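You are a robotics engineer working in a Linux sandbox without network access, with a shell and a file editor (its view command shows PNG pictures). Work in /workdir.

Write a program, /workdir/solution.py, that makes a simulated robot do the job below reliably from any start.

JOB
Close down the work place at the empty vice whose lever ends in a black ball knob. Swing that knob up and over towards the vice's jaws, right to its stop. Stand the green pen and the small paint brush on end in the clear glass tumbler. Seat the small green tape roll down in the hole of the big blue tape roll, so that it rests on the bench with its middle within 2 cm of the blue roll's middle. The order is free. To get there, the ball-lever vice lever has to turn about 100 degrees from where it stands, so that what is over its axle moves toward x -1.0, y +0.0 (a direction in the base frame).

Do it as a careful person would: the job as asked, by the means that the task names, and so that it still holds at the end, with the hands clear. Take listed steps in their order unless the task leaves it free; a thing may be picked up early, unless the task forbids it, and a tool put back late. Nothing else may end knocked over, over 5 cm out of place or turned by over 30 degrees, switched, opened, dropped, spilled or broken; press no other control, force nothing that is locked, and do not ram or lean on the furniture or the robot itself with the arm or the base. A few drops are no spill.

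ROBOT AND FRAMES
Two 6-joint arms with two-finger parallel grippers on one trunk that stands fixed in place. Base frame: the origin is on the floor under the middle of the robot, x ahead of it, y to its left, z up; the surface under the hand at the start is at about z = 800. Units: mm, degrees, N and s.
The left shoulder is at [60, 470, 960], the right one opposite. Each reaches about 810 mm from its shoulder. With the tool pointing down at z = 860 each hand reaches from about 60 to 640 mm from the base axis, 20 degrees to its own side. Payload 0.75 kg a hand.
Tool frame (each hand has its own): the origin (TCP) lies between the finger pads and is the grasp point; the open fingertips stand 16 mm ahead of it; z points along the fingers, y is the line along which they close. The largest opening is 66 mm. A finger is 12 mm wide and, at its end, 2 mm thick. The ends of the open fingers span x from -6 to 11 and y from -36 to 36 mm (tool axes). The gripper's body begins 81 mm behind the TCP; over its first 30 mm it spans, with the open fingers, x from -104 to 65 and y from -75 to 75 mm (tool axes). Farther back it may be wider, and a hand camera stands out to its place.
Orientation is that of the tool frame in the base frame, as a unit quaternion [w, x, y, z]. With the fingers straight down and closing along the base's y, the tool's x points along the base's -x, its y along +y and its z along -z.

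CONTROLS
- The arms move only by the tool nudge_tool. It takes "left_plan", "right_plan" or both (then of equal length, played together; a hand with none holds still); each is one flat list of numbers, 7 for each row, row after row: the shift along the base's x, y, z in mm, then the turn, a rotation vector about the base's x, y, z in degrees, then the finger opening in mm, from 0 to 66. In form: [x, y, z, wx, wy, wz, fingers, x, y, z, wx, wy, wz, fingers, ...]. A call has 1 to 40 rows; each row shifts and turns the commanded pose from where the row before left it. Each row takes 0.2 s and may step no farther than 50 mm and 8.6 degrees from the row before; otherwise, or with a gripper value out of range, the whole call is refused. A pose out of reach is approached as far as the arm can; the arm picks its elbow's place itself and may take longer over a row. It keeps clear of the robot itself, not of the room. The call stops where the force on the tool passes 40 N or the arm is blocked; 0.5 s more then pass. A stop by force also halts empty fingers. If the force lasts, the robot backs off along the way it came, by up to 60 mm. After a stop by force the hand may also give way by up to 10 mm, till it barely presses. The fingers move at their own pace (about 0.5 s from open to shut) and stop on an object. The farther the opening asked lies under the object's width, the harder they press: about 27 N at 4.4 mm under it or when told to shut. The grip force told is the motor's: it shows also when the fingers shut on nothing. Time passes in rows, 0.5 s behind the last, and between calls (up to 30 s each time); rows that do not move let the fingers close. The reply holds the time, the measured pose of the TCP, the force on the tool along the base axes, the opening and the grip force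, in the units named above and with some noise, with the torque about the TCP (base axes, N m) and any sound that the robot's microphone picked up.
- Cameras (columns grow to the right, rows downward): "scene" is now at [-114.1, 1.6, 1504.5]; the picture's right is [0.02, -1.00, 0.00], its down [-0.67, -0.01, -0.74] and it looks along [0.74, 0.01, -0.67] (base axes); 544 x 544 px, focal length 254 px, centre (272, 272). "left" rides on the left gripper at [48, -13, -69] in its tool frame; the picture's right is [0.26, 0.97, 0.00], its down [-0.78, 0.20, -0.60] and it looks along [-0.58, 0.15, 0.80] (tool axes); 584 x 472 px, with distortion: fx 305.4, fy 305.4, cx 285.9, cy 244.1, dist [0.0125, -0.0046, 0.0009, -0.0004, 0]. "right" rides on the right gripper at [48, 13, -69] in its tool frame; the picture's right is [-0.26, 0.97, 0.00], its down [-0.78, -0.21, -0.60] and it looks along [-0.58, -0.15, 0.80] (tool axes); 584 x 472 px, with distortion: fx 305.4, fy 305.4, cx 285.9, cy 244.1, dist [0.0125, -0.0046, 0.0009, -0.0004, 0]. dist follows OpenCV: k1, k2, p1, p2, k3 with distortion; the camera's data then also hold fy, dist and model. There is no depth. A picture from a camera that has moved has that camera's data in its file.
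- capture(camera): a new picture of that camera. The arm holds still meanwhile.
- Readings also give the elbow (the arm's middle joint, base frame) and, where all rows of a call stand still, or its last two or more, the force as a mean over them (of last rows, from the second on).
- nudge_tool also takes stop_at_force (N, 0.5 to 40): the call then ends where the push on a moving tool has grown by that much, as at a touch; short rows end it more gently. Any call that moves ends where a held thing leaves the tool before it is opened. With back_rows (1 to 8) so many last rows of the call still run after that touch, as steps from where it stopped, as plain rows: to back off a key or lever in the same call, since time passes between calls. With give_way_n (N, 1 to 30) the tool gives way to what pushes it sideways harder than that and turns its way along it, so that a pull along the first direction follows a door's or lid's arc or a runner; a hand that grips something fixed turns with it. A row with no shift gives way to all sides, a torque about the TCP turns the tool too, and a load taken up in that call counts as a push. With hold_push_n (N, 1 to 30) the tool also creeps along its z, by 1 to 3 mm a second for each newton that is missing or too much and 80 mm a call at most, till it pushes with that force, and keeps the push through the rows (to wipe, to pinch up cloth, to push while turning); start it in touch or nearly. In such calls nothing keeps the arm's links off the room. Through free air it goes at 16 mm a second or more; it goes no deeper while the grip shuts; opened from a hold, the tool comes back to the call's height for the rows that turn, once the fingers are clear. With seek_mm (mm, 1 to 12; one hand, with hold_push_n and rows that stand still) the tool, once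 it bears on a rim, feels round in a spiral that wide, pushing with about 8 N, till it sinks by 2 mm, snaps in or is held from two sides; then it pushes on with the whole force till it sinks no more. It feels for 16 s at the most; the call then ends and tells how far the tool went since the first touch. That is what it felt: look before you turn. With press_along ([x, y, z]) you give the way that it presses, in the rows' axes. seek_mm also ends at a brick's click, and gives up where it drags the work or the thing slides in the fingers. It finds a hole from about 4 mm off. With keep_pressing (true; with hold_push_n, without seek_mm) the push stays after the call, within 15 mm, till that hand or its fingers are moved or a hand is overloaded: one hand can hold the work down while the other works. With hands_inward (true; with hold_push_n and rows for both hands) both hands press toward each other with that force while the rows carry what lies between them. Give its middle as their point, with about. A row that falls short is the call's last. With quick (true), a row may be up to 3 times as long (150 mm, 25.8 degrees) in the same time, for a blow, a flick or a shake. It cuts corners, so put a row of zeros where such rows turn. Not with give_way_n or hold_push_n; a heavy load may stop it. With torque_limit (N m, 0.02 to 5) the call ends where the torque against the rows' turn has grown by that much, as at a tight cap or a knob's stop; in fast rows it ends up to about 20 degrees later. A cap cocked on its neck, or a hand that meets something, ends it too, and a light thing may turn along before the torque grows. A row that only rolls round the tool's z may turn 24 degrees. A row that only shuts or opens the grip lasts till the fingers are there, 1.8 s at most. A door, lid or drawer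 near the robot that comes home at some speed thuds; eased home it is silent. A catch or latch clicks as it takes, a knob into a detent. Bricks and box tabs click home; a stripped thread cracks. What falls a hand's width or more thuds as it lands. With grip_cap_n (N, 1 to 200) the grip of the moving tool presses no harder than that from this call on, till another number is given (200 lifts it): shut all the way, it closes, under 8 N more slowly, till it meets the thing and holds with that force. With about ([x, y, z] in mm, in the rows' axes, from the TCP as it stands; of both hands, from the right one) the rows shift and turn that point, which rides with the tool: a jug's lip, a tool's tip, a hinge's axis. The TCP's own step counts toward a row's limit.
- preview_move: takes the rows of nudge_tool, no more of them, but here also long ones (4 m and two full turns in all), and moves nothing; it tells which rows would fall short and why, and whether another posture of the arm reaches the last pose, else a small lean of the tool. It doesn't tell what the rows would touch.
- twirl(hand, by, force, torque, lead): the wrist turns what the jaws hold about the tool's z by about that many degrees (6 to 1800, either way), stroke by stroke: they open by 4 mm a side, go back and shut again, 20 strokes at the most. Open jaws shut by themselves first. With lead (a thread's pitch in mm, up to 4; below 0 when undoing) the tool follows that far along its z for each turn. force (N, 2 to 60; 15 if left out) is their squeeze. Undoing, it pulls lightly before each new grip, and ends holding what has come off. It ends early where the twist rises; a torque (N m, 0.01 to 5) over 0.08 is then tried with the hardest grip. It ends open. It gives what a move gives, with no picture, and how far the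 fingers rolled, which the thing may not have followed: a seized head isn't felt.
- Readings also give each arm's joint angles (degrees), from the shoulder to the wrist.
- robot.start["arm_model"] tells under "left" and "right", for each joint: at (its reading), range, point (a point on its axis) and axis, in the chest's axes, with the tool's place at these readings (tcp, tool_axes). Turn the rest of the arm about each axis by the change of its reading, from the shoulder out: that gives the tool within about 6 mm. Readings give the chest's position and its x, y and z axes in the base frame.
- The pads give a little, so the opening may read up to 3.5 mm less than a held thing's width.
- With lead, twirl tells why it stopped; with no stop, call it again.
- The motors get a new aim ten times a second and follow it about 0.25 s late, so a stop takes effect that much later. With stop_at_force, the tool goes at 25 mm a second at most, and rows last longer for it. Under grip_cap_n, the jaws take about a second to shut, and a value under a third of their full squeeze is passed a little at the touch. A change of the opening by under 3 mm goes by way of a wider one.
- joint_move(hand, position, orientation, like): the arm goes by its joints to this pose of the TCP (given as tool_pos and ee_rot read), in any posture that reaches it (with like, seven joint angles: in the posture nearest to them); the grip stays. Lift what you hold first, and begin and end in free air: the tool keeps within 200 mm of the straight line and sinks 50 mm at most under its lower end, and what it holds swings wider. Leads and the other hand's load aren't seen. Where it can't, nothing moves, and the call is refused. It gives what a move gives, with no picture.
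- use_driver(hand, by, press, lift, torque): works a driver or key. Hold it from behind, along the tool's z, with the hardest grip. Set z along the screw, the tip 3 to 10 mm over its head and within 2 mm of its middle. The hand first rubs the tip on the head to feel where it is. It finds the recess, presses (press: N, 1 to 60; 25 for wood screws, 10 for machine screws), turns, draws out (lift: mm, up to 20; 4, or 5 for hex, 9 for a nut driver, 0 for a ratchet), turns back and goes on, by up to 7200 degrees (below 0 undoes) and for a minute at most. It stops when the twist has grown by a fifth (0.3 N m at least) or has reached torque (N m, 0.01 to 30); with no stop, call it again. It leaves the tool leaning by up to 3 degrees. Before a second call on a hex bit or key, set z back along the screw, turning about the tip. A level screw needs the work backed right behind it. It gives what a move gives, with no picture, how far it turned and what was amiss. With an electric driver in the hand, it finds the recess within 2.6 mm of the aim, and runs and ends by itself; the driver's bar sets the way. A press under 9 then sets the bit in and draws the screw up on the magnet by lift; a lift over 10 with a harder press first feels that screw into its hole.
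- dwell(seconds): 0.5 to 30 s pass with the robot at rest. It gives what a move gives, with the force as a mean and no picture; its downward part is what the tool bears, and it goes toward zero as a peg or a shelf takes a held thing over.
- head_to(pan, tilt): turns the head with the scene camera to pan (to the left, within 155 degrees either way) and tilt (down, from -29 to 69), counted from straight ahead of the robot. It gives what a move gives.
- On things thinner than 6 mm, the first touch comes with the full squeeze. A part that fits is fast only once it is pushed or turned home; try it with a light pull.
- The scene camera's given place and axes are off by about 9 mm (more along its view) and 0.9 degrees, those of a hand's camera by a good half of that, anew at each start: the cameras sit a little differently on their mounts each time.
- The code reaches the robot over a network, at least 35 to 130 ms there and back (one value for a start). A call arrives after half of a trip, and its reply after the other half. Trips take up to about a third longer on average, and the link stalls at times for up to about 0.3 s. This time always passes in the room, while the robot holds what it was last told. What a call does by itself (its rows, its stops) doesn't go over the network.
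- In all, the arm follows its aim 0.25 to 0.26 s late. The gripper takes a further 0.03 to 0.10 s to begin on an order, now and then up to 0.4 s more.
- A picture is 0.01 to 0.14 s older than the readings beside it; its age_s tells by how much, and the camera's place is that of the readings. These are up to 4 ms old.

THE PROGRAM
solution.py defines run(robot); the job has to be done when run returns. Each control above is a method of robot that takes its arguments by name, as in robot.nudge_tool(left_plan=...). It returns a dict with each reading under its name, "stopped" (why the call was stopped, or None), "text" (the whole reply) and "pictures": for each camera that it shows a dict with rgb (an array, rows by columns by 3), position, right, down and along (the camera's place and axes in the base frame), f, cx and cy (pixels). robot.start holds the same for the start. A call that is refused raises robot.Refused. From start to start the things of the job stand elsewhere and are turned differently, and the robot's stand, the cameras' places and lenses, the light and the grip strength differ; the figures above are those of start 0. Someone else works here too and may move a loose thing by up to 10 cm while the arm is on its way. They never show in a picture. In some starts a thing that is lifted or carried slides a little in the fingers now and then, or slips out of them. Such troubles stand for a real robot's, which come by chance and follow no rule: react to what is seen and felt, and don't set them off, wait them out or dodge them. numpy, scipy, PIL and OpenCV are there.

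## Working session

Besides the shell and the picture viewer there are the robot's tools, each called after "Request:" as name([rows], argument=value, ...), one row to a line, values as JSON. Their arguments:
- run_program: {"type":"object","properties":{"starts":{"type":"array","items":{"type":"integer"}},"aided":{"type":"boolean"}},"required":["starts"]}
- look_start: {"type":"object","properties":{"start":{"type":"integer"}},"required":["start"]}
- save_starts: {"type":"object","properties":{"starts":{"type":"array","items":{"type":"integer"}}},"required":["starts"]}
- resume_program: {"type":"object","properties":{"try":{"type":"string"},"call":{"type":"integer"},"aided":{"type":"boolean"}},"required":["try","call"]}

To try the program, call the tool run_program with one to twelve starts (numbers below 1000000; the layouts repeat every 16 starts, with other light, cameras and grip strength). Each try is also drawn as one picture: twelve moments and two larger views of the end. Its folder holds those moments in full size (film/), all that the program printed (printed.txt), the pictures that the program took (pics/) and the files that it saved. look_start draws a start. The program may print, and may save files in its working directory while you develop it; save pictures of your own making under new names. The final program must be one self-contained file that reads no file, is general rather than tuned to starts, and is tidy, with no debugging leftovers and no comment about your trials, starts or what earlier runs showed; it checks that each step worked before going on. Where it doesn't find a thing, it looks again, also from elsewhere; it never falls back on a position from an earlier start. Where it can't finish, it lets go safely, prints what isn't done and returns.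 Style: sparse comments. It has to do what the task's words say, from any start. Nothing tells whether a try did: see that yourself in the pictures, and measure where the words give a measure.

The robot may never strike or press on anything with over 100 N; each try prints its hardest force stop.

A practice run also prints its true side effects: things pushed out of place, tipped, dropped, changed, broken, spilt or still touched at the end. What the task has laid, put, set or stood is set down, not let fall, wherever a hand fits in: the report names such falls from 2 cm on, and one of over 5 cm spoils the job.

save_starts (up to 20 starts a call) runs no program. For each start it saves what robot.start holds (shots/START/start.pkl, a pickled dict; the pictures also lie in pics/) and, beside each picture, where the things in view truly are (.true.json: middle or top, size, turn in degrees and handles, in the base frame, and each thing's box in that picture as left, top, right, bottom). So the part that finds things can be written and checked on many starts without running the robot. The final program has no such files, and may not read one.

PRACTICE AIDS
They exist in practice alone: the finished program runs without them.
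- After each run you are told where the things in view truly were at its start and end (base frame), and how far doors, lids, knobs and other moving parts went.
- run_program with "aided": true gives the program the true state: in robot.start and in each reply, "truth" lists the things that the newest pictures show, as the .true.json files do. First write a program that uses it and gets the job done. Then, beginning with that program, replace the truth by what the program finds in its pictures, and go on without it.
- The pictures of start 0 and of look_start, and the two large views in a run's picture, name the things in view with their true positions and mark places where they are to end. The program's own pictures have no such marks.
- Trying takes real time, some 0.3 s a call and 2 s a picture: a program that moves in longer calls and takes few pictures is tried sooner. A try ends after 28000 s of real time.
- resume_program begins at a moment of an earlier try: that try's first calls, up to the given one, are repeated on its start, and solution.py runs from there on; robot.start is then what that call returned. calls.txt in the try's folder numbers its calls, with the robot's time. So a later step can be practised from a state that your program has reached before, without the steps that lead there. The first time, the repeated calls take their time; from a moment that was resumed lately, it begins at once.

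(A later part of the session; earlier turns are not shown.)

```bash
cd /workdir && ls && ls dev runs | head -100 && wc -l dev/p*.py solution.py
```

```text
__pycache__
dev
pics
runs
shots
solution.py
start0
dev:
a.png
anc1.pkl
anc10.pkl
anc11.pkl
anc12.pkl
anc2.pkl
anc3.pkl
anc4.pkl
anc5.pkl
anc6.pkl
anc7.pkl
anc8.pkl
anc9.pkl
b.png
ba.py
ball.py
base0.py
build.sh
cal1.pkl
cal10.pkl
cal11.pkl
cal12.pkl
cal2.pkl
cal3.pkl
cal4.pkl
cal5.pkl
cal6.pkl
cal7.pkl
cal8.pkl
cal9.pkl
core.py
core_012.py
crop.py
crop2.py
debug.py
det1.pkl
det10.pkl
det11.pkl
det12.pkl
det2.pkl
det3.pkl
det4.pkl
det5.pkl
det6.pkl
det7.pkl
det8.pkl
det9.pkl
ed.py
feat.py
fit.py
fkchk.py
fr.py
fr2.py
geo.py
h1.png
h10.png
h11.png
h12.png
h2.png
h3.png
h4.png
h5.png
h6.png
h7.png
h8.png
h9.png
lg.sh
m0.png
m1.png
m2.png
m3.png
mask.png
mont.py
off.py
ortho0.py
p1.py
p2.py
p2b.py
p3.py
p4.py
p5.py
rep.py
sfm.py
sheet.py
survey0.py
t.py
t10.py
t11.py
t2.py
t3.py
t4.py
t5.py
t6.py
t7.py
t8.py
t9.py
tab.py
tips.py
v.py
   119 dev/p1.py
   203 dev/p2.py
   268 dev/p2b.py
   217 dev/p3.py
   207 dev/p4.py
   348 dev/p5.py
  1449 solution.py
  2811 total
```

```bash
cd /workdir && cat dev/p1.py dev/p2.py
```

```text
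"""Closes down the work place: tape roll into tape roll, brush and pen into the tumbler, vice lever over."""
import cv2
import numpy as np
from scipy import ndimage, sparse
from scipy.optimize import least_squares
from scipy.sparse.linalg import spsolve
from scipy.spatial import KDTree
from scipy.spatial.transform import Rotation

BENCH = 800.0
UP = np.array([0.0, 0.0, 1.0])
DOWN = np.diag([-1.0, 1.0, -1.0])
OPEN = 66.0
TIP = 16.0
JOINTS = [0, 1, 3, 4, 5, 6]
DEPTH = 81.0  # of the tumbler, from its rim to its floor
LEVER, LEVER_OPEN = 197.0, 35.3  # from axle to knob, and its angle over the bench
LEVER_SWING, LEVER_BEYOND = 100.0, 12.0  # the stop is felt for that much past the swing


class Trouble(Exception):
    """A step did not go as planned."""


# ---------------------------------------------------------------- geometry

def turn(vector):
    vector = np.asarray(vector, float)
    return Rotation.from_rotvec(np.radians(vector).reshape(-1, 3)).as_matrix().reshape(vector.shape + (3,))


def turn_of(matrix):
    return np.degrees(Rotation.from_matrix(matrix).as_rotvec())


def unit(v):
    v = np.asarray(v, float)
    return v / np.linalg.norm(v, axis=-1, keepdims=True)


def norm(v):
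    return np.linalg.norm(v, axis=-1)


def heading(yaw):
    a = np.radians(yaw)
    return np.stack([np.cos(a), np.sin(a), np.zeros_like(a)], -1)


def bearing(v):
    return np.degrees(np.arctan2(v[..., 1], v[..., 0]))


def lever_line(angle):
    a = np.radians(angle)
    return np.stack([np.cos(a), np.zeros_like(a), np.sin(a)], -1)


def attitude(yaw, pitch=0.0):
    """Fingers down, the camera looking towards yaw, then swung up that way by pitch."""
    yaw, pitch = np.broadcast_arrays(np.asarray(yaw, float), np.asarray(pitch, float))
    return turn(yaw[..., None] * UP) @ turn(pitch[..., None] * [0, -1, 0]) @ DOWN


def apply(R, v):
    return np.einsum('...ij,...j->...i', R, v)


def cross_matrix(v):
    return np.cross(np.eye(3), np.asarray(v)[..., None, :])


def grid(*axes):
    return [a.ravel() for a in np.meshgrid(*axes, indexing='ij')]


class Chain:
    """Kinematics of one arm; all methods take batches."""

    def __init__(self, model, chest):
        self.axes = unit(np.array(model['axis'])[JOINTS])
        self.points = np.array(model['point'])[JOINTS] + chest
        self.tcp, self.tool = np.array(model['tcp']) + chest, np.array(model['tool_axes']).T
        self.tcp, self.tool, self.axes, self.points = self.frames(-np.array(model['at'])[JOINTS])
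        self.low, self.high = np.array(model['range'])[JOINTS].T

    def frames(self, q):
        R, t, axes, points = np.eye(3), np.zeros(np.shape(q)[:-1] + (3,)), [], []
        for j, (axis, point) in enumerate(zip(self.axes, self.points)):
            step = turn(q[..., j, None] * axis)
            t = t + apply(R, point - step @ point)
            R = R @ step
            axes.append(R @ axis)
            points.append(R @ point + t)
        return R @ self.tcp + t, R @ self.tool, np.stack(axes, -2), np.stack(points, -2)

    def pose(self, q):
        return self.frames(q)[:2]

    def solve(self, p, R):
        """Joint angles with the elbow up and the wrist bent down; NaN where out of reach."""
        shoulder, elbow, wrist = self.points[[1, 2, 4]]
        upper, fore = elbow - shoulder, wrist - elbow
        a, b = norm(upper), norm(fore)
        d = p - R @ (self.tool.T @ (self.tcp - wrist)) - shoulder
        reach = (norm(d) ** 2 - a * a - b * b) / (2 * a * b)
        bend = np.arccos(np.clip(reach, -1, 1))
        rise = np.arctan2(d[..., 2], norm(d[..., :2])) + np.arctan2(b * np.sin(bend), a + b * np.cos(bend))
        q = np.zeros(d.shape[:-1] + (6,))
        q[..., 0] = bearing(d) * self.axes[0, 2]
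        q[..., 1] = np.degrees(np.arctan2(upper[2], upper[0]) - rise)
        q[..., 2] = np.degrees(np.arctan2(fore[2], fore[0]) - rise + bend) - q[..., 1]
        basis = np.c_[self.axes[3], self.axes[4], np.cross(self.axes[3], self.axes[4])]
        M = basis.T @ self.tool @ np.swapaxes(self.pose(q)[1], -1, -2) @ R @ self.tool.T @ basis
        q[..., 3] = np.degrees(np.arctan2(M[..., 1, 0], -M[..., 2, 0]))
        q[..., 4] = np.degrees(np.arccos(np.clip(M[..., 0, 0], -1, 1)))
        q[..., 5] = np.degrees(np.arctan2(M[..., 0, 1], M[..., 0, 2])) * np.sign(self.axes[3] @ self.axes[5])
        return np.where(np.abs(reach)[..., None] < 1, q, np.nan)


# ---------------------------------------------------------------- pictures

FINGER = np.array([[x, y, z] for xs, ys, z in [((-6, 6), (0, 2), TIP), ((-25, 26), (0, 27), -40), ((-30, 20), (0, 27), -55)]
                   for x in xs for y in ys], float)


class View:
    """A picture with the pose of its camera: origin C and axes R (right, down, along)."""

    def __init__(self, picture, arm=None, distance=300):
        self.rgb = np.asarray(picture['rgb'], np.float32)
        self.f, self.centre = float(picture['f']), np.array([picture['cx'], picture['cy']], np.float32)
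        self.dist = np.array(picture.get('dist', np.zeros(5)), float)
        self.C = np.array(picture['position'], float)
        self.R = Rotation.from_matrix(np.c_[picture['right'], picture['down'], picture['along']]).as_matrix()
        self.told = self.C, self.R
        self.arm = arm
        self.free = np.ones(self.rgb.shape[:2], bool)
        r, g, b = np.moveaxis(cv2.GaussianBlur(self.rgb, (0, 0), 0.6), 2, 0)
        blue = (b - r) / (b + r + 25)
        top = np.percentile(blue, 90)
        self.blue = blue - np.clip(top - 0.37, -0.03, 0.1)
        light = (r + g + b) / 3
        gain = 110 / np.clip(np.median(light[blue > top - 0.1]), 70, 150)
        warm = -self.blue * (b + r + 25) * gain
        self.looks = dict(green=np.clip((g - np.maximum(r, b)) * gain / 30, 0, 1), tan=np.clip(warm / 40 + 0.25, 0, 1),
                          solid=np.minimum(warm / 35, 0), dark=np.clip(1.7 - light * gain / 50, 0, 1),
                          shade=-np.log(light * gain + 10) / 0.4,
                          mat=cv2.erode(((self.blue > 0.18) & (g > r + 0.2 * (b - r)) & (g < b)).astype(np.float32), None))
        if distance < 250:
            self.looks = {look: cv2.GaussianBlur(image, (0, 0), 300 / distance - 0.6) for look, image in self.looks.items()}
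        if arm:
            tool = self.R @ arm.mount[1].T
            self.q = arm.chain.solve(self.C - tool @ arm.mount[0], tool)
        self.place(np.zeros(6))

    def place(self, slack):
        C, R = self.arm.camera(self.q) if self.arm else self.told
        self.C, self.R, self.slack = C + slack[:3], turn(slack[3:]) @ R, slack

    def pixels(self, local):
        depth = np.maximum(local[..., 2], 1e-3)
        x, y = np.clip(local[..., 0] / depth, -9, 9), np.clip(local[..., 1] / depth, -9, 9)
        k1, k2, p1, p2, _ = self.dist.tolist()
        r = np.minimum(x * x + y * y, 3)
        scale = 1 + k1 * r + k2 * r * r
        return self.centre + self.f * np.stack([x * scale + 2 * p1 * x * y + p2 * (r + 2 * x * x),
                                                y * scale + 2 * p2 * x * y + p1 * (r + 2 * y * y)], -1)

    def project(self, points):
        return self.pixels((points - self.C).astype(np.float32) @ self.R.astype(np.float32))

    def flat(self, pixels):
        scaled = ((np.asarray(pixels, float) - self.centre) / self.f).reshape(-1, 1, 2)
        return cv2.undistortPoints(scaled, np.eye(3), self.dist).reshape(-1, 2)

    def rays(self, pixels):
        flat = self.flat(pixels)
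        return unit(np.c_[flat, np.ones(len(flat))] @ self.R.T)

    def onto(self, pixels, z):
        rays = self.rays(pixels)
        return self.C + rays * ((z - self.C[2]) / np.minimum(rays[:, 2], -1e-3))[:, None]

    def at(self, look, points):
        """How much the points have that look; NaN outside the picture and behind the fingers."""
        return lookup(np.where(self.free, self.looks[look], np.float32('nan')), self.project(points))


def lookup(image, pixels):
    flat = pixels.reshape(-1, 2).astype(np.float32)
    padded = np.zeros((len(flat) // 1024 + 1, 1024, 2), np.float32)
    padded.reshape(-1, 2)[:len(flat)] = flat
    values = cv2.remap(image, padded, None, cv2.INTER_LINEAR, borderValue=np.nan)
    return values.ravel()[:len(flat)].reshape(pixels.shape[:-1])


def finger_corners(views):
    """Pixels of the two fingertips' near corners, from pictures that differ only in the background."""
    finger = np.percentile([v.blue for v in views], 75, axis=0)
    limit = np.percentile(finger, 80) * 0.55
    labels, _ = ndimage.label(ndimage.binary_opening(finger < limit, iterations=1))
    corners = []
    for inward in (1, -1):
        rim = labels[200:, :3] if inward > 0 else labels[200:, -3:]
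        rows, columns = np.nonzero(labels == np.bincount(rim[rim > 0]).argmax())
        own = inward * (columns - labels.shape[1] / 2) < 0
        rows, columns = rows[own], columns[own]
        best = np.argsort(rows - 0.7 * inward * columns)[:2]
        corners.append([columns[best].mean() + 0.5 * inward, rows[best].mean() - 1])
    return np.array(corners)


def match_features(views):
    sift = cv2.SIFT_create(contrastThreshold=0.012, enable_precise_upscale=True)
    spots, marks = [], []
    for v in views:
        grey = cv2.cvtColor(v.rgb.astype(np.uint8), cv2.COLOR_RGB2GRAY)
        keys, d = sift.detectAndCompute(grey, ndimage.binary_erosion(v.free, iterations=4).astype(np.uint8))
        spots.append(v.flat([k.pt for k in keys]))
        marks.append(np.sqrt(d / d.sum(1, keepdims=True)))
    first = np.cumsum([0] + [len(s) for s in spots])
    links = []
    for i, j in zip(*np.triu_indices(len(views), 1)):
        alike = marks[i] @ marks[j].T
        best = alike.argmax(1)
        second, top = 1 - np.partition(alike, -2, axis=1)[:, -2:].T
        good = np.nonzero((alike.argmax(0)[best] == np.arange(len(best))) & (top < 0.6 * second))[0]
        links.append(np.c_[first[i] + good, first[j] + best[good]])
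    return np.repeat(np.arange(len(views)), np.diff(first)), np.vstack(spots), np.vstack(links)


def meet(origins, rays, tolerance):
    """The point nearest to most of the rays, and by what angle each misses it."""
    across = np.eye(3) - rays[:, :, None] * rays[:, None, :]
    weight = np.ones(len(rays))
    for _ in range(5):
        M = across * weight[:, None, None]
        point = np.linalg.solve(M.sum(0) + 1e-9 * np.eye(3), apply(M, origins).sum(0))
        miss = norm(unit(point - origins) - rays)
        weight = 1 / (1 + (2 * miss / tolerance) ** 2)
    return point, miss


def landmarks(views, owner, spots, links, tolerance):
    """Points seen in three or more views: their places, and (spot, point) for each sighting."""
    C, R = np.array([v.C for v in views])[owner], np.array([v.R for v in views])[owner]
    rays = unit(apply(R, np.c_[spots, np.ones(len(spots))]))
    a, b = links.T
    links = links[np.abs((unit(np.cross(rays[a], C[b] - C[a])) * rays[b]).sum(1)) < tolerance]
    graph = sparse.coo_matrix((np.ones(len(links)), links.T), shape=(len(spots),) * 2)
    group = sparse.csgraph.connected_components(graph, directed=False)[1]
    points, sightings = [], []
    for g in np.nonzero(np.bincount(group) >= 3)[0]:
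        members = np.nonzero(group == g)[0]
        point, miss = meet(C[members], rays[members], tolerance)
        members = members[miss < tolerance]
        if len(set(owner[members])) >= 3 and np.ptp(rays[members], axis=0).max() > 0.15 \
                and abs(point[2] - BENCH - 110) < 160 and norm(point - C[members]).min() > 80:
            sightings += [(m, len(points)) for m in members]
            points.append(point)
    if len(points) < 40:
        raise Trouble('too few landmarks to calibrate the arms')
    return np.array(points), np.array(sightings)


def calibrate(views, arms, features, tolerances, anchors=()):
    """Bundle adjustment of each arm's joint offsets, footing and camera mount.

    Anchors are landmarks of known height: (place, [(view, spot), ...])."""
    owner, spots, links = features
    count, size = len(views), len(ERROR_SPREAD)
    spread = np.concatenate([np.tile(ERROR_SPREAD, len(arms))] + [np.repeat((0.4, 0.1) if v.arm else (12, 1), 3) for v in views])
    state = np.concatenate([arm.error for arm in arms] + [v.slack for v in views])
    own_part = size * len(arms)

    def settle():
        """Poses the views from the state; returns how their poses change with it."""
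        chain = np.c_[np.zeros((6 * count, own_part)), np.eye(6 * count)]
        for k, arm in enumerate(arms):
            arm.error = state[size * k:size * (k + 1)]
            index = [i for i, v in enumerate(views) if v.arm is arm]
            for i, slope in zip(index, arm.camera_slopes(np.array([views[i].q for i in index]))):
                chain[6 * i:6 * i + 6, size * k:size * (k + 1)] = slope
        for v, slack in zip(views, state[own_part:].reshape(-1, 6)):
            v.place(slack)
        return sparse.csr_matrix(chain)

    settle()
    for tolerance in tolerances:
        points, sightings = landmarks(views, owner, spots, links, tolerance)
        cam, spot, which = owner[sightings[:, 0]], spots[sightings[:, 0]], sightings[:, 1]
        plain = len(points)
        for place, seen in anchors:
            cam, spot = np.r_[cam, [i for i, _ in seen]], np.vstack([spot, [s for _, s in seen]])
            which, points = np.r_[which, [len(points)] * len(seen)], np.vstack([points, place])
        given, anchored = points, np.outer(np.arange(len(points)) >= plain, UP)
        columns = np.c_[6 * cam[:, None] + np.arange(6), 6 * count + 3 * which[:, None] + np.arange(3)]
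        for _ in range(6):
            chain = settle()
            C, R = np.array([v.C for v in views])[cam], np.array([v.R for v in views])[cam]
            local = apply(np.swapaxes(R, 1, 2), points[which] - C)
            flat = local[:, :2] / local[:, 2:]
            miss = flat - spot
            weight = np.where(which < plain, 500, 1200) / np.sqrt(1 + (norm(miss) * 4 / tolerance) ** 2)
            D = np.concatenate([np.tile(np.eye(2), (len(flat), 1, 1)), -flat[:, :, None]], 2)
            by_point = D @ np.swapaxes(R, 1, 2) * (weight / local[:, 2])[:, None, None]
            J = np.concatenate([-by_point, np.radians(by_point @ cross_matrix(points[which] - C)), by_point], 2)
            A = sparse.csr_matrix((J.ravel(), (np.repeat(np.arange(2 * len(J)), 9), np.repeat(columns, 2, 0).ravel())))
            A = A @ sparse.block_diag([chain, sparse.identity(points.size)])
            H, pull = np.diag(spread ** -2.0), state / spread ** 2
            for k, arm in enumerate(arms):
                part = slice(size * k + 12, size * (k + 1))
                misfit = arm.corner_misfit(state[part])
                slope = np.array([arm.corner_misfit(state[part] + 0.01 * e) - misfit for e in np.eye(6)]) / 0.01
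                H[part, part] += slope @ slope.T
                pull[part] += slope @ misfit
            hold = (1e-4 + anchored * 3 / (1 + (points - given) ** 2 / 4)).ravel()
            H = A.T @ A + sparse.block_diag([H, sparse.diags(hold)])
            step = spsolve(H.tocsc(), A.T @ (miss * weight[:, None]).ravel() + np.r_[pull, hold * (points - given).ravel()])
            state, points = state - step[:len(state)], points - step[len(state):].reshape(-1, 3)
    settle()
```

```bash
cd /workdir && cat dev/p2b.py dev/p3.py
```

```text
# ---------------------------------------------------------------- finding things

GLIMPSE = 0.1  # the least share of a template that must be in sight


def ring(look, on, off, other=None, count=20):
    return [(look, *[r * heading(a) for r in (on, off, other or off)]) for a in np.arange(count) * 360 / count]


def flanks(look, outline):
    return [(look, [u, side * (w - 2), 0], *[[u, side * (w + 2), 0]] * 2) for u, w in outline for side in (-1, 1)]


def bone(first, last, aside, radius):
    return [[u, aside, 0, radius] for u in np.linspace(first, last, int((last - first) / 12) + 2)]


def across(look, on, off, sides):
    return [(look, [on, w, 0], *[[off, w, 0]] * 2) for w in sides]


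class Shape:
    """A template, in whose cells one point has a look that two others lack, and a rough solid."""

    def __init__(self, name, height, enough, cells, wall=None, spheres=(), core=None, holds=(), width=0):
        self.name, self.z, self.enough, self.size = name, BENCH + height, enough, len(cells)
        self.cells = {look: np.array([c[1:] for c in cells if c[0] == look], float) for look in sorted({c[0] for c in cells})}
        self.points = np.array([c[2] for c in cells], float)
        self.wall, self.core, self.holds, self.width = wall, core, holds, width
        self.spheres = np.array(spheres, float)

    def facing(self, view, p, R):
        """Round things show the same outline from all sides."""
        along = unit(p - view.C)
        axis = np.broadcast_to(R[..., 0], along.shape) if self is PEN else unit(np.cross(view.R[:, 1], along))
        side = unit(np.cross(along, axis))
        return np.stack([axis, side, np.cross(axis, side)], -1)

    def evidence(self, view, p, R):
        """Summed contrast and number of cells in sight, for a batch of poses."""
        if self in (PEN, BALL) and isinstance(view, View):
            R = self.facing(view, p, R)
        total = seen = 0
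        for look, cells in self.cells.items():
            points = p[:, None] + cells.reshape(-1, 3) @ np.swapaxes(R, -1, -2)
            if self is TUMBLER and isinstance(view, View):
                rim = points[:, ::3]
                aside = 3.5 * unit(np.cross(np.cross(UP, rim - p[:, None]), rim - view.C))
                points = np.stack([rim, rim + aside, rim - aside], 2)
            on, a, b = np.moveaxis([view.at(one, points).reshape(len(p), -1, 3) for one in look.split(' or ')], 3, 0)
            contrast = np.clip((on - np.maximum(a, b)).max(0), -0.3, 1)
            total, seen = total + np.nansum(contrast, 1), seen + np.isfinite(contrast).sum(1)
        return total, seen

    def in_sight(self, view, p, R):
        return self.evidence(view, p[None], R)[1][0] / self.size

    def score(self, views, p, R):
        total, seen = 0, 0.2 * self.size
        for v in views:
            found, counted = self.evidence(v, p, R)
            weight = np.minimum(300 / norm(v.C - p), 1.5) ** 2
            total, seen = total + weight * found, seen + weight * counted
        return total / seen


# Long things lie along their own x; holds are (where the lower end is, where to grip, how poor a hold it is).
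GREEN_ROLL = Shape('green roll', 19, 0.5, ring('green', 22.3, 18.3) + ring('green', 28, 12, count=10), wall=(23.8, 7.2),
                   spheres=[[*22 * heading(a)[:2], -9.5, 10.5] for a in range(0, 360, 20)], width=14.4)
BLUE_ROLL = Shape('blue roll', 25, 0.4, ring('tan', 39.3, 43, 47, 36) + ring('solid', 39.3, 47, 10, 10), wall=(47, 9))
TUMBLER = Shape('tumbler', 92, 0.3, ring('solid or shade', 38, 34.5, 41.5, 48), wall=(38, 1.5))
PEN = Shape('pen', 4.5, 0.45, flanks('green', [(u, 4) for u in range(-55, 56, 10)])
            + across('green', 60.5, 65, (-2, 0, 2)) + across('green', -60.5, -65, (-2, 0, 2))
            + [('solid', [u, 0, 0], [u, 4, 0], [u, -4, 0]) for u in (67, 70)],
            spheres=bone(-59, 69, 0, 4.5), core='green', holds=[(73, -50, 0), (-63, 52, 0.3)], width=8)
BRUSH = Shape('brush', 7, 0.45, flanks('tan', [(-42, 10), (-30, 11.3), (-17, 10), (-8, 8.5), (0, 7.5), (15, 10), (22, 13), (30, 15.7)])
              + flanks('solid', [(48, 17), (72, 17.5), (95, 18)]) + across('tan', -49.5, -54.5, (-1, 1))
              + across('tan', 35, 39.5, (-8, 8)) + across('dark', 67, 61, (-8, 8)) + across('solid', 99.5, 104.5, (-8, 8)),
              spheres=bone(-43, 20, 0, 10) + bone(26, 96, -11, 7) + bone(32, 96, 0, 7) + bone(26, 96, 11, 7),
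              core='tan', holds=[(102, -2, 0), (102, -27, 2)], width=22)
BALL = Shape('ball knob', 203, 0.44, ring('dark', 14, 19, 23, 16) + ring('shade', 14, 19, 23, 16), spheres=[[0, 0, 0, 17]], width=33)


class Thing:
    def __init__(self, shape, p, R=np.eye(3), score=1.0):
        self.shape, self.p, self.R, self.score = shape, p, R, score

    @property
    def sure(self):
        return self.score >= self.shape.enough

    def spheres(self):
        return np.c_[self.p + self.shape.spheres[:, :3] @ self.R.T, self.shape.spheres[:, 3]]

    def distance(self, points):
        if self.shape.wall:
            (radius, half), d = self.shape.wall, points - self.p
            return np.hypot(np.maximum(np.abs(norm(d[..., :2]) - radius) - half, 0), np.maximum(d[..., 2], 0))
        spheres = self.spheres()
        distance, nearest = KDTree(spheres[:, :3]).query(points, distance_upper_bound=90)
        return np.minimum(distance, 90) - np.r_[spheres[:, 3], 0][nearest]


class Mosaic:
    """The pictures blended on a level plane."""
    STEP = 1.5

    def __init__(self, views, looks, z, low, high):
        self.low = np.array(low, float)
        x, y = np.meshgrid(*[np.arange(a, b, self.STEP) for a, b in zip(low, high)])
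        self.points = np.stack([x, y, np.full_like(x, z)], -1)
        sums, weights = {look: 0 for look in looks}, 1e-6
        for v in views:
            pixels, weight = v.project(self.points), (300 / norm(self.points - v.C)) ** 3
            weight = weight * (lookup(v.free.astype(np.float32), pixels) > 0.99)
            weights = weights + weight
            for look in looks:
                sums[look] = sums[look] + weight * np.nan_to_num(lookup(v.looks[look], pixels))
        self.looks = {look: np.where(weights > 1e-5, sums[look] / weights, np.nan).astype(np.float32) for look in looks}

    def at(self, look, points):
        return lookup(self.looks[look], (points[..., :2] - self.low) / self.STEP)


def climb(score, middle, spread, rounds=10, count=160):
    """Cross-entropy search for the best parameters near middle."""
    draws = np.random.default_rng(0)
    middle, cover = np.array(middle, float), np.diag(np.square(spread, dtype=float))
    for _ in range(rounds):
        tries = draws.multivariate_normal(middle, cover, count)
        best = tries[np.argsort(-score(tries))[:count // 8]]
        cover = 0.7 * (best - middle).T @ (best - middle) / len(best) + 0.15 * cover
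        middle = best.mean(0)
    return middle, score(middle[None])[0]


def refine(thing, views, spread=(2.5, 2.5, 4), trust=0.0):
    """The best match near the thing; trust is what each square millimetre away from it costs."""
    shape = thing.shape
    views = [v for v in views if shape.in_sight(v, thing.p, thing.R) > GLIMPSE]
    if not views:
        return Thing(shape, thing.p, thing.R, 0)
    best, score = climb(lambda t: shape.score(views, t[:, :3], turn(t[:, 3:] * UP) @ thing.R) - trust * norm(t[:, :3] - thing.p) ** 2,
                        np.r_[thing.p, 0], [*spread, spread[0] if shape.core else 1e-3])
    R = turn(best[3] * UP) @ thing.R
    if shape is PEN and shape.score(views, best[None, :3], R * [-1, -1, 1])[0] > score:
        R = R * [-1, -1, 1]
    return Thing(shape, best[:3], R, score)


def anchor(thing, views):
    """The thing as a landmark of known height."""
    shown = [(i, v) for i, v in enumerate(views) if v.arm and thing.shape.in_sight(v, thing.p, thing.R) > 0.95]
    fits = [(i, v, refine(thing, [v], (1.5, 1.5, 1e-3))) for i, v in shown]
    return np.r_[thing.p[:2], thing.shape.z], [(i, v.flat(v.project(fit.p))[0]) for i, v, fit in fits if fit.sure]


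def best_match(shape, views, places, yaws, scores):
    """The best of the few most promising places, after refining each. A sure match shows in two views at least."""
    found, scores = [], scores.copy()
    for _ in range(4):
        k = scores.argmax()
        thing = refine(Thing(shape, places[k], turn(yaws[k] * UP)), views)
        second = np.sort([0] + [shape.score([v], thing.p[None], thing.R)[0] for v in views])[-2]
        found.append(Thing(shape, thing.p, thing.R, min(thing.score, max(1.6 * second, 0.7 * shape.enough))))
        scores[norm(places - places[k]) < 25] = -np.inf
    return max(found, key=lambda thing: thing.score)


def search(shape, views, low, high, z=None):
    """The best match of a shape, as it lies or stands on the bench, between two corners."""
    if shape is BALL:
        places = np.c_[tuple(grid(*[np.arange(a, b, 5.0) for a, b in zip(low, high)], [z or shape.z]))]
        return best_match(shape, views, places, np.zeros(len(places)), shape.score(views, places, np.eye(3)))
    plan = Mosaic(views, set(' or '.join(shape.cells).split(' or ')), z or shape.z, np.array(low) - 60, np.array(high) + 60)
    places, yaws = plan.points[40:-40, 40:-40].reshape(-1, 3), np.zeros(1)
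    if shape.core:
        likely = np.argsort(-np.nan_to_num(plan.at(shape.core, places)))[:len(places) // 25]
        places, yaws = places[np.sort(likely)[::2]], np.arange(0, 360, 4)
    parts = np.array_split(places, len(places) // 20000 + 1)
    scores = np.array([np.concatenate([shape.evidence(plan, part, turn(yaw * UP))[0] for part in parts]) for yaw in yaws])
    return best_match(shape, views, places, yaws[scores.argmax(0)], scores.max(0))


def search_knob(views, axle):
    """The best match of the knob on its arc."""
    angle, outward, aside = grid(np.arange(LEVER_OPEN - 6, LEVER_OPEN + LEVER_SWING + 15, 1.2), *[np.arange(-16, 17, 4)] * 2)
    places = axle + (LEVER + outward[:, None]) * lever_line(angle) + aside[:, None] * [0, 1, 0]
    return best_match(BALL, views, places, np.zeros(len(places)), BALL.score(views, places, np.eye(3)))


def standing(t, tumbler, end):
    """Poses from rows of: the foot (from the middle of the tumbler's floor), where the rim is crossed, and the roll."""
    foot = tumbler.p + t[:, :3] - DEPTH * UP
    down = unit(foot - tumbler.p - t[:, 3:5] @ np.eye(2, 3))
    side = unit(np.cross(heading(t[:, 5]), down))
    R = np.stack([down, side, np.cross(down, side)], -1) * [np.sign(end), np.sign(end), 1]
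    return foot - abs(end) * down, R


def search_tumbler(shape, views, tumbler):
    """The best match of a long thing standing in the tumbler."""
    draws, found = np.random.default_rng(0), []
    for end in sorted({hold[0] for hold in shape.holds}):
        def score(t):
            outside = np.maximum(norm(t[:, :2]) - 33, 0) + np.maximum(norm(t[:, 3:5]) - 35, 0) + np.maximum(np.abs(t[:, 2] - 5) - 12, 0)
            return shape.score(views, *standing(t, tumbler, end)) - 0.03 * outside

        lean = draws.uniform(0, 360, 6000)
        tries = np.c_[draws.uniform(-28, 28, (6000, 2)), np.zeros(6000), draws.uniform(22, 34, (6000, 1)) * heading(lean)[:, :2],
                      lean + draws.normal(0, 15, 6000)]
        for start in tries[np.argsort(-score(tries))[:4]]:
            best, value = climb(score, start, [4, 4, 4, 3, 3, 15], rounds=14)
            p, R = standing(best[None], tumbler, end)
            found.append(Thing(shape, p[0], R[0], value))
    return max(found, key=lambda thing: thing.score)


# ---------------------------------------------------------------- obstacles

class Room:
    """The things of the job, the vice, and the heights of all else: what hides the blue mat from every side."""
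    STEP, LOW, SIZE = 6.0, np.array([90.0, -840.0, BENCH]), (140, 281, 70)
    VICE = [(-352, -148, 15, 49), (-150, 45, 25, 30)]  # boxes about the axle: from x, to x, half width, top

    def __init__(self, views, things):
        self.things = things
        x, y, self.levels = [self.LOW[k] + self.STEP * np.arange(n) for k, n in enumerate(self.SIZE)]
        points = np.stack(np.meshgrid(x, y, self.levels[2:42:2], indexing='ij'), -1)
        self.ground = points[:, :, 0] * [1, 1, 0]
        votes = sum(np.nan_to_num(v.at('mat', points)) * (1 if v.arm else 1.5) for v in views)
        clear = votes > np.minimum(1.4, 0.5 * votes.max(2, keepdims=True) + 0.2)
        height = np.where(clear.any(2), clear.argmax(2), 20) * 12.0
        front = np.argmax((height == 0).mean(1) > 0.4) + 2
        height[:front], self.front = 0, x[front]
        for shape, thing in things.items():
            level = self.ground + thing.p * UP
            if shape is not BALL:
                height[norm(level - thing.p) < sum(shape.wall) + 16 if shape.wall else thing.distance(level) < 16] = 0
        self.height = ndimage.grey_closing(ndimage.grey_opening(height, size=2), size=7)
        self.place_vice()

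    def place_vice(self):
        """Puts the vice where the knob of its open lever tells."""
        height = self.height.copy()
        self.axle = self.things[BALL].p - LEVER * lever_line(LEVER_OPEN) if BALL in self.things else None
        for near, far, half, top in self.VICE if BALL in self.things else ():
            x, y, _ = np.moveaxis(self.ground - self.axle, -1, 0)
            height[(x > near) & (x < far) & (np.abs(y) < half)] = self.axle[2] + top - BENCH - 6
        solid = (height[..., None] > 0) & (self.levels - BENCH <= height[..., None] + 9)
        self.field = ndimage.distance_transform_edt(~solid) * self.STEP

    def distance(self, points, skip=()):
        index = np.moveaxis((points - self.LOW) / self.STEP, -1, 0)
        gap = ndimage.map_coordinates(self.field, index, order=1, mode='nearest')
        for shape, thing in self.things.items():
            if shape not in skip:
                gap = np.minimum(gap, thing.distance(points))
        if BALL in self.things and BALL not in skip:
            gap = np.minimum(gap, rod_distance(points, self.axle, self.things[BALL].p))
        return gap


def rod_distance(points, a, b):
    share = np.clip(((points - a) * (b - a)).sum(-1) / ((b - a) ** 2).sum(-1), 0, 1)
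    return norm(points - a - share[..., None] * (b - a)) - 6


# ---------------------------------------------------------------- arms

# Joint offsets, shift and tilt of the arm's foot, shift and tilt of its camera.
ERROR_SPREAD = np.array([1.5, 1, 1, 3, 3, 3, 3, 3, 3, 0.15, 0.15, 0.15, 6, 6, 6, 0.5, 0.5, 0.5])

COMPLIANCE = np.array([0.18, 0.18, 0.2, 0.6, 0.6, 0.6])  # of the joints, in degrees per N m

# The gripper as spheres (x, y, z, radius) in the tool frame; the finger's y counts from its pad.
BODY = np.array([[x, y, -94, 13] for x in (-12, 12) for y in np.linspace(-62, 62, 7)]
                + [[x, 0, -104, 25] for x in (-82, -60, -38)] + [[47, y, -88, 20] for y in (-13, 13)]
                + [[35, 0, -115, 25], [0, 0, -125, 40], [0, 0, -160, 36], [0, 0, -200, 42]], float)
CLAW = np.array([[x * min(5 + 0.31 * d, 24), y * min(2 + 0.39 * d, 26), TIP - d, 0]
                 for d in (0, 10, 22, 36, 50, 62, 78) for x, y in ((-1, 0), (1, 0), (-1, 1), (0, 1), (1, 1))])


def hand_spheres(opening):
    claw = CLAW + [0, opening / 2, 0, 0]
    return np.vstack([BODY, claw, claw * [1, -1, 1, 1]])


def between(stations, count):
    return np.vstack([np.linspace(a, b, count, endpoint=False) for a, b in zip(stations, stations[1:])] + [stations[-1]])


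class Arm:
    """One arm. Joint angles are as the motors read them; poses are the true ones."""

    def __init__(self, robot, side):
        self.robot, self.side = robot, side
        self.sign = 1 if side == 'left' else -1
        self.reply = robot.start
        self.chain = Chain(robot.start['arm_model'][side], np.array(robot.start['chest position']))
        self.error = np.zeros(len(ERROR_SPREAD))
        self.eye = View(robot.start['pictures'][side])
        p, R = self.chain.pose(self.q)
        self.mount = R.T @ (self.eye.C - p), R.T @ self.eye.R
        self.aim = self.load = self.corners = self.way_out = None
        self.grip = OPEN
        self.drag = np.zeros((2, 6))

    @property
    def q(self):
        w, x, y, z = self.reply[self.side + '_ee_rot']
        return self.chain.solve(np.array(self.reply[self.side + '_tool_pos']), Rotation.from_quat([x, y, z, w]).as_matrix())

    @property
    def opening(self):
        return self.reply[self.side + '_opening']

    @property
    def force(self):
        return norm(self.reply[self.side + '_ft_force'])

    def pose(self, q=None, error=None):
        error = self.error if error is None else error
        p, R = self.chain.pose((self.q if q is None else q) + error[:6])
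        foot, tilt = self.chain.points[1], turn(error[9:12])
        return (p - foot) @ tilt.T + foot + error[6:9], tilt @ R

    def solve(self, p, R):
        foot, tilt = self.chain.points[1], turn(self.error[9:12])
        return self.chain.solve((p - foot - self.error[6:9]) @ tilt + foot, tilt.T @ R) - self.error[:6]

    def strain(self, q):
        """Grows near joint limits, a straight elbow and a straight wrist; infinite beyond them."""
        low, high = np.maximum(self.chain.low, [-180, -180, 22, -150, 7, -180]), np.minimum(self.chain.high, [180, 180, 180, 150, 180, 180])
        room = np.nan_to_num(np.minimum(q - low, high - q), nan=-1)
        soft = (np.maximum(1 - room / [10, 10, 25, 60, 25, 12], 0) ** 2).sum(-1)
        return np.where(room.min(-1) > 2, 3 * soft, np.inf)

    # The hand camera.

    def lens(self, error=None):
        error = self.error[12:] if error is None else error
        return self.mount[0] + error[:3], turn(error[3:]) @ self.mount[1]

    def camera(self, q, error=None):
        error = self.error if error is None else error
        (p, R), (offset, axes) = self.pose(q, error), self.lens(error[12:])
        return p + R @ offset, R @ axes

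    def camera_slopes(self, q):
        C, R = self.camera(q)
        changed = [self.camera(q, self.error + 0.01 * e) for e in np.eye(len(self.error))]
        return np.stack([np.c_[c - C, turn_of(r @ np.swapaxes(R, 1, 2))] for c, r in changed], -1) / 0.01

    def sight_fingers(self, views):
        """Places the camera on the gripper by where it sees the open fingertips."""
        self.corners = self.eye.flat(finger_corners(views))
        self.error[12:15] = least_squares(lambda shift: self.corner_misfit(np.r_[shift, 0, 0, 0]), np.zeros(3)).x
        for v in views:
            v.free = self.open_view(OPEN)

    def corner_misfit(self, error):
        offset, axes = self.lens(error)
        local = (np.array([[5, -OPEN / 2, TIP], [5, OPEN / 2, TIP]]) - offset) @ axes
        return 300 * (local[:, :2] / local[:, 2:] - self.corners).ravel()

    def open_view(self, opening, load=None):
        """The part of the camera's picture that the fingers and their load leave free."""
        hidden = np.zeros(self.eye.rgb.shape[:2], np.uint8)
        offset, axes = self.lens()
        for side in (-1, 1):
            local = ((FINGER + [0, opening / 2, 0]) * [1, side, 1] - offset) @ axes
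            outline = cv2.convexHull(self.eye.pixels(local).astype(np.int32))
            cv2.fillConvexPoly(hidden, outline, 1)
            cv2.polylines(hidden, [outline], True, 1, 7)
        for *centre, radius in load.spheres() if load else ():
            local = (centre + (radius + 2) * np.vstack([heading(np.arange(0, 360, 30)), UP, -UP]) - offset) @ axes
            if local[:, 2].min() > 15:
                cv2.fillConvexPoly(hidden, cv2.convexHull(self.eye.pixels(local).astype(np.int32)), 1)
        return hidden == 0

    def look(self, distance=300, past=None):
        """A picture of what lies at about that distance, beyond the load if one is given."""
        view = View(self.robot.capture(camera=self.side)['pictures'][self.side], self, distance)
        view.free = self.open_view(self.opening, past)
        return view

    # Motion.

    def lead(self, q, way):
        """How far the command must lie beyond q to carry the arm's weight and, moving that way, overcome its friction."""
        p, R, axes, points = self.chain.frames(q)
        torque = np.zeros(q.shape)
        for centre, mass, count in ((points[..., 2, :], 0.8, 2), (points[..., 4, :], 0.6, 3), (p - 110 * R[..., 2], 0.75, 6)):
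            torque[..., :count] += (axes * np.cross(centre[..., None, :] - points, -0.0098 * mass * UP)).sum(-1)[..., :count]
        sag = torque * [0, 0.175, 0, 0.6, 0, 0] + [0, 0.09, 0.32, 0, 0, 0]
        friction = np.abs(torque) * [0, 0.075, 0, 0, 0, 0] + [0.15, 0.52, 0.4, 0.12, 0.2, 0.22]
        return way * friction - sag + (self.drag[0] * (1 - way) + self.drag[1] * (1 + way)) / 2

    def command(self, control, **arguments):
        try:
            self.reply = getattr(self.robot, control)(**arguments)
        except self.robot.Refused as refusal:
            raise Trouble(f'the {self.side} arm refused: {refusal}') from refusal
        if self.reply['stopped']:
            self.aim = None
            raise Trouble(f"the {self.side} arm stopped: {self.reply['stopped']}")

    def jump(self, q):
        """A joint move, after which the commanded pose is known."""
        aim = q + self.lead(q, 0)
        p, R = self.chain.pose(aim)
        x, y, z, w = Rotation.from_matrix(R).as_quat()
        self.command('joint_move', hand=self.side, position=p.tolist(), orientation=[w, x, y, z], like=np.insert(aim, 2, 0).tolist())
        self.aim = aim

    def steps(self, path):
        p, R = self.chain.pose(path)
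        return np.c_[np.diff(p, axis=0), turn_of(R[1:] @ np.swapaxes(R[:-1], 1, 2))]

    def send(self, aims):
        if self.aim is None:
            self.jump(self.q)
        path = np.vstack([self.aim, aims])
        rows = self.steps(path)
        parts = np.maximum(norm(rows[:, :3]) / 44, norm(rows[:, 3:]) / 7.8).astype(int) + 1
        path = np.vstack([between(pair, n)[:-1] for pair, n in zip(zip(path, path[1:]), parts)] + [path[-1]])
        rows = np.c_[self.steps(path), np.full(len(path) - 1, self.grip)]
        for chunk in np.array_split(rows, (len(rows) + 39) // 40):
            self.command('nudge_tool', **{self.side + '_plan': chunk.ravel().tolist()})
        self.aim = path[-1]

    def follow(self, path, pace=32.0, learn=True, push=np.zeros(3)):
        """Leads the joints through the path, at most pace millimetres a row, pushing with that force."""
        path = between(np.vstack([self.q, path]), 8)
        if not np.isfinite(path).all():
            raise Trouble('the way is out of reach')
        rows = self.steps(path)
        length = np.r_[0, np.cumsum(np.maximum(norm(rows[:, :3]), 4.6 * norm(rows[:, 3:])) + 1e-9)]
        share = np.cumsum(np.r_[0, 0.5, np.ones(int(length[-1] / pace)), 0.5, 0.15])
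        path = np.stack([np.interp(share / share[-1] * length[-1], length, joint) for joint in path.T], 1)
        way = np.clip(np.diff(path, axis=0) / np.diff(share)[:, None] / 0.04, -1, 1)
        p, _, axes, points = self.chain.frames(path[1:])
        aims = path[1:] + self.lead(path[1:], way) + COMPLIANCE * (axes * np.cross(p[:, None] - points, push)).sum(-1) / 1000
        self.send(np.vstack([aims, aims[-1]]))
        for side in (0, 1) if learn else ():
            moved = way[-1] * (2 * side - 1) > 0.9
            self.drag[side] = np.clip(self.drag[side] + 0.7 * moved * (path[-1] - self.q), -0.7, 0.7)

    def straight(self, p, R=None):
        start, axes = self.pose()
        share = np.linspace(0, 1, 9)[1:, None]
        return self.solve(start + share * (p - start), turn(share * turn_of((axes if R is None else R) @ axes.T)) @ axes)

    def settle(self, p, R, tolerance=1.0, tries=4, learn=True):
        """Corrects until the tool is at the pose; returns how far off it stays."""
        for _ in range(tries):
            if norm(self.pose()[0] - p) < tolerance:
                break
            self.follow(self.solve(p, R), learn=learn)
        return norm(self.pose()[0] - p)

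    def glide(self, p, R=None, pace=14.0, learn=True):
        self.follow(self.straight(p, R), pace, learn)

    def squeeze(self, grip):
        """Moves the fingers while the joints rest."""
        self.grip = float(np.clip(grip, 0, OPEN))
        self.send(np.tile(self.q + self.lead(self.q, 0), (6, 1)))

    def withdraw(self):
        """Leaves a tight place by the way noted on entering it, as far as the arm reaches."""
        if self.way_out:
            (up, back), (p, R) = self.way_out, self.pose()
            path = self.straight(p + up * UP - back * R[:, 2])
            path = path[np.isfinite(path).all(1).cumprod() > 0]
            if len(path):
                self.follow(path, 14)
        self.way_out = None

    def carried(self):
        p, R = self.pose()
        return Thing(self.load.shape, p + R @ self.load.p, R @ self.load.R)
```

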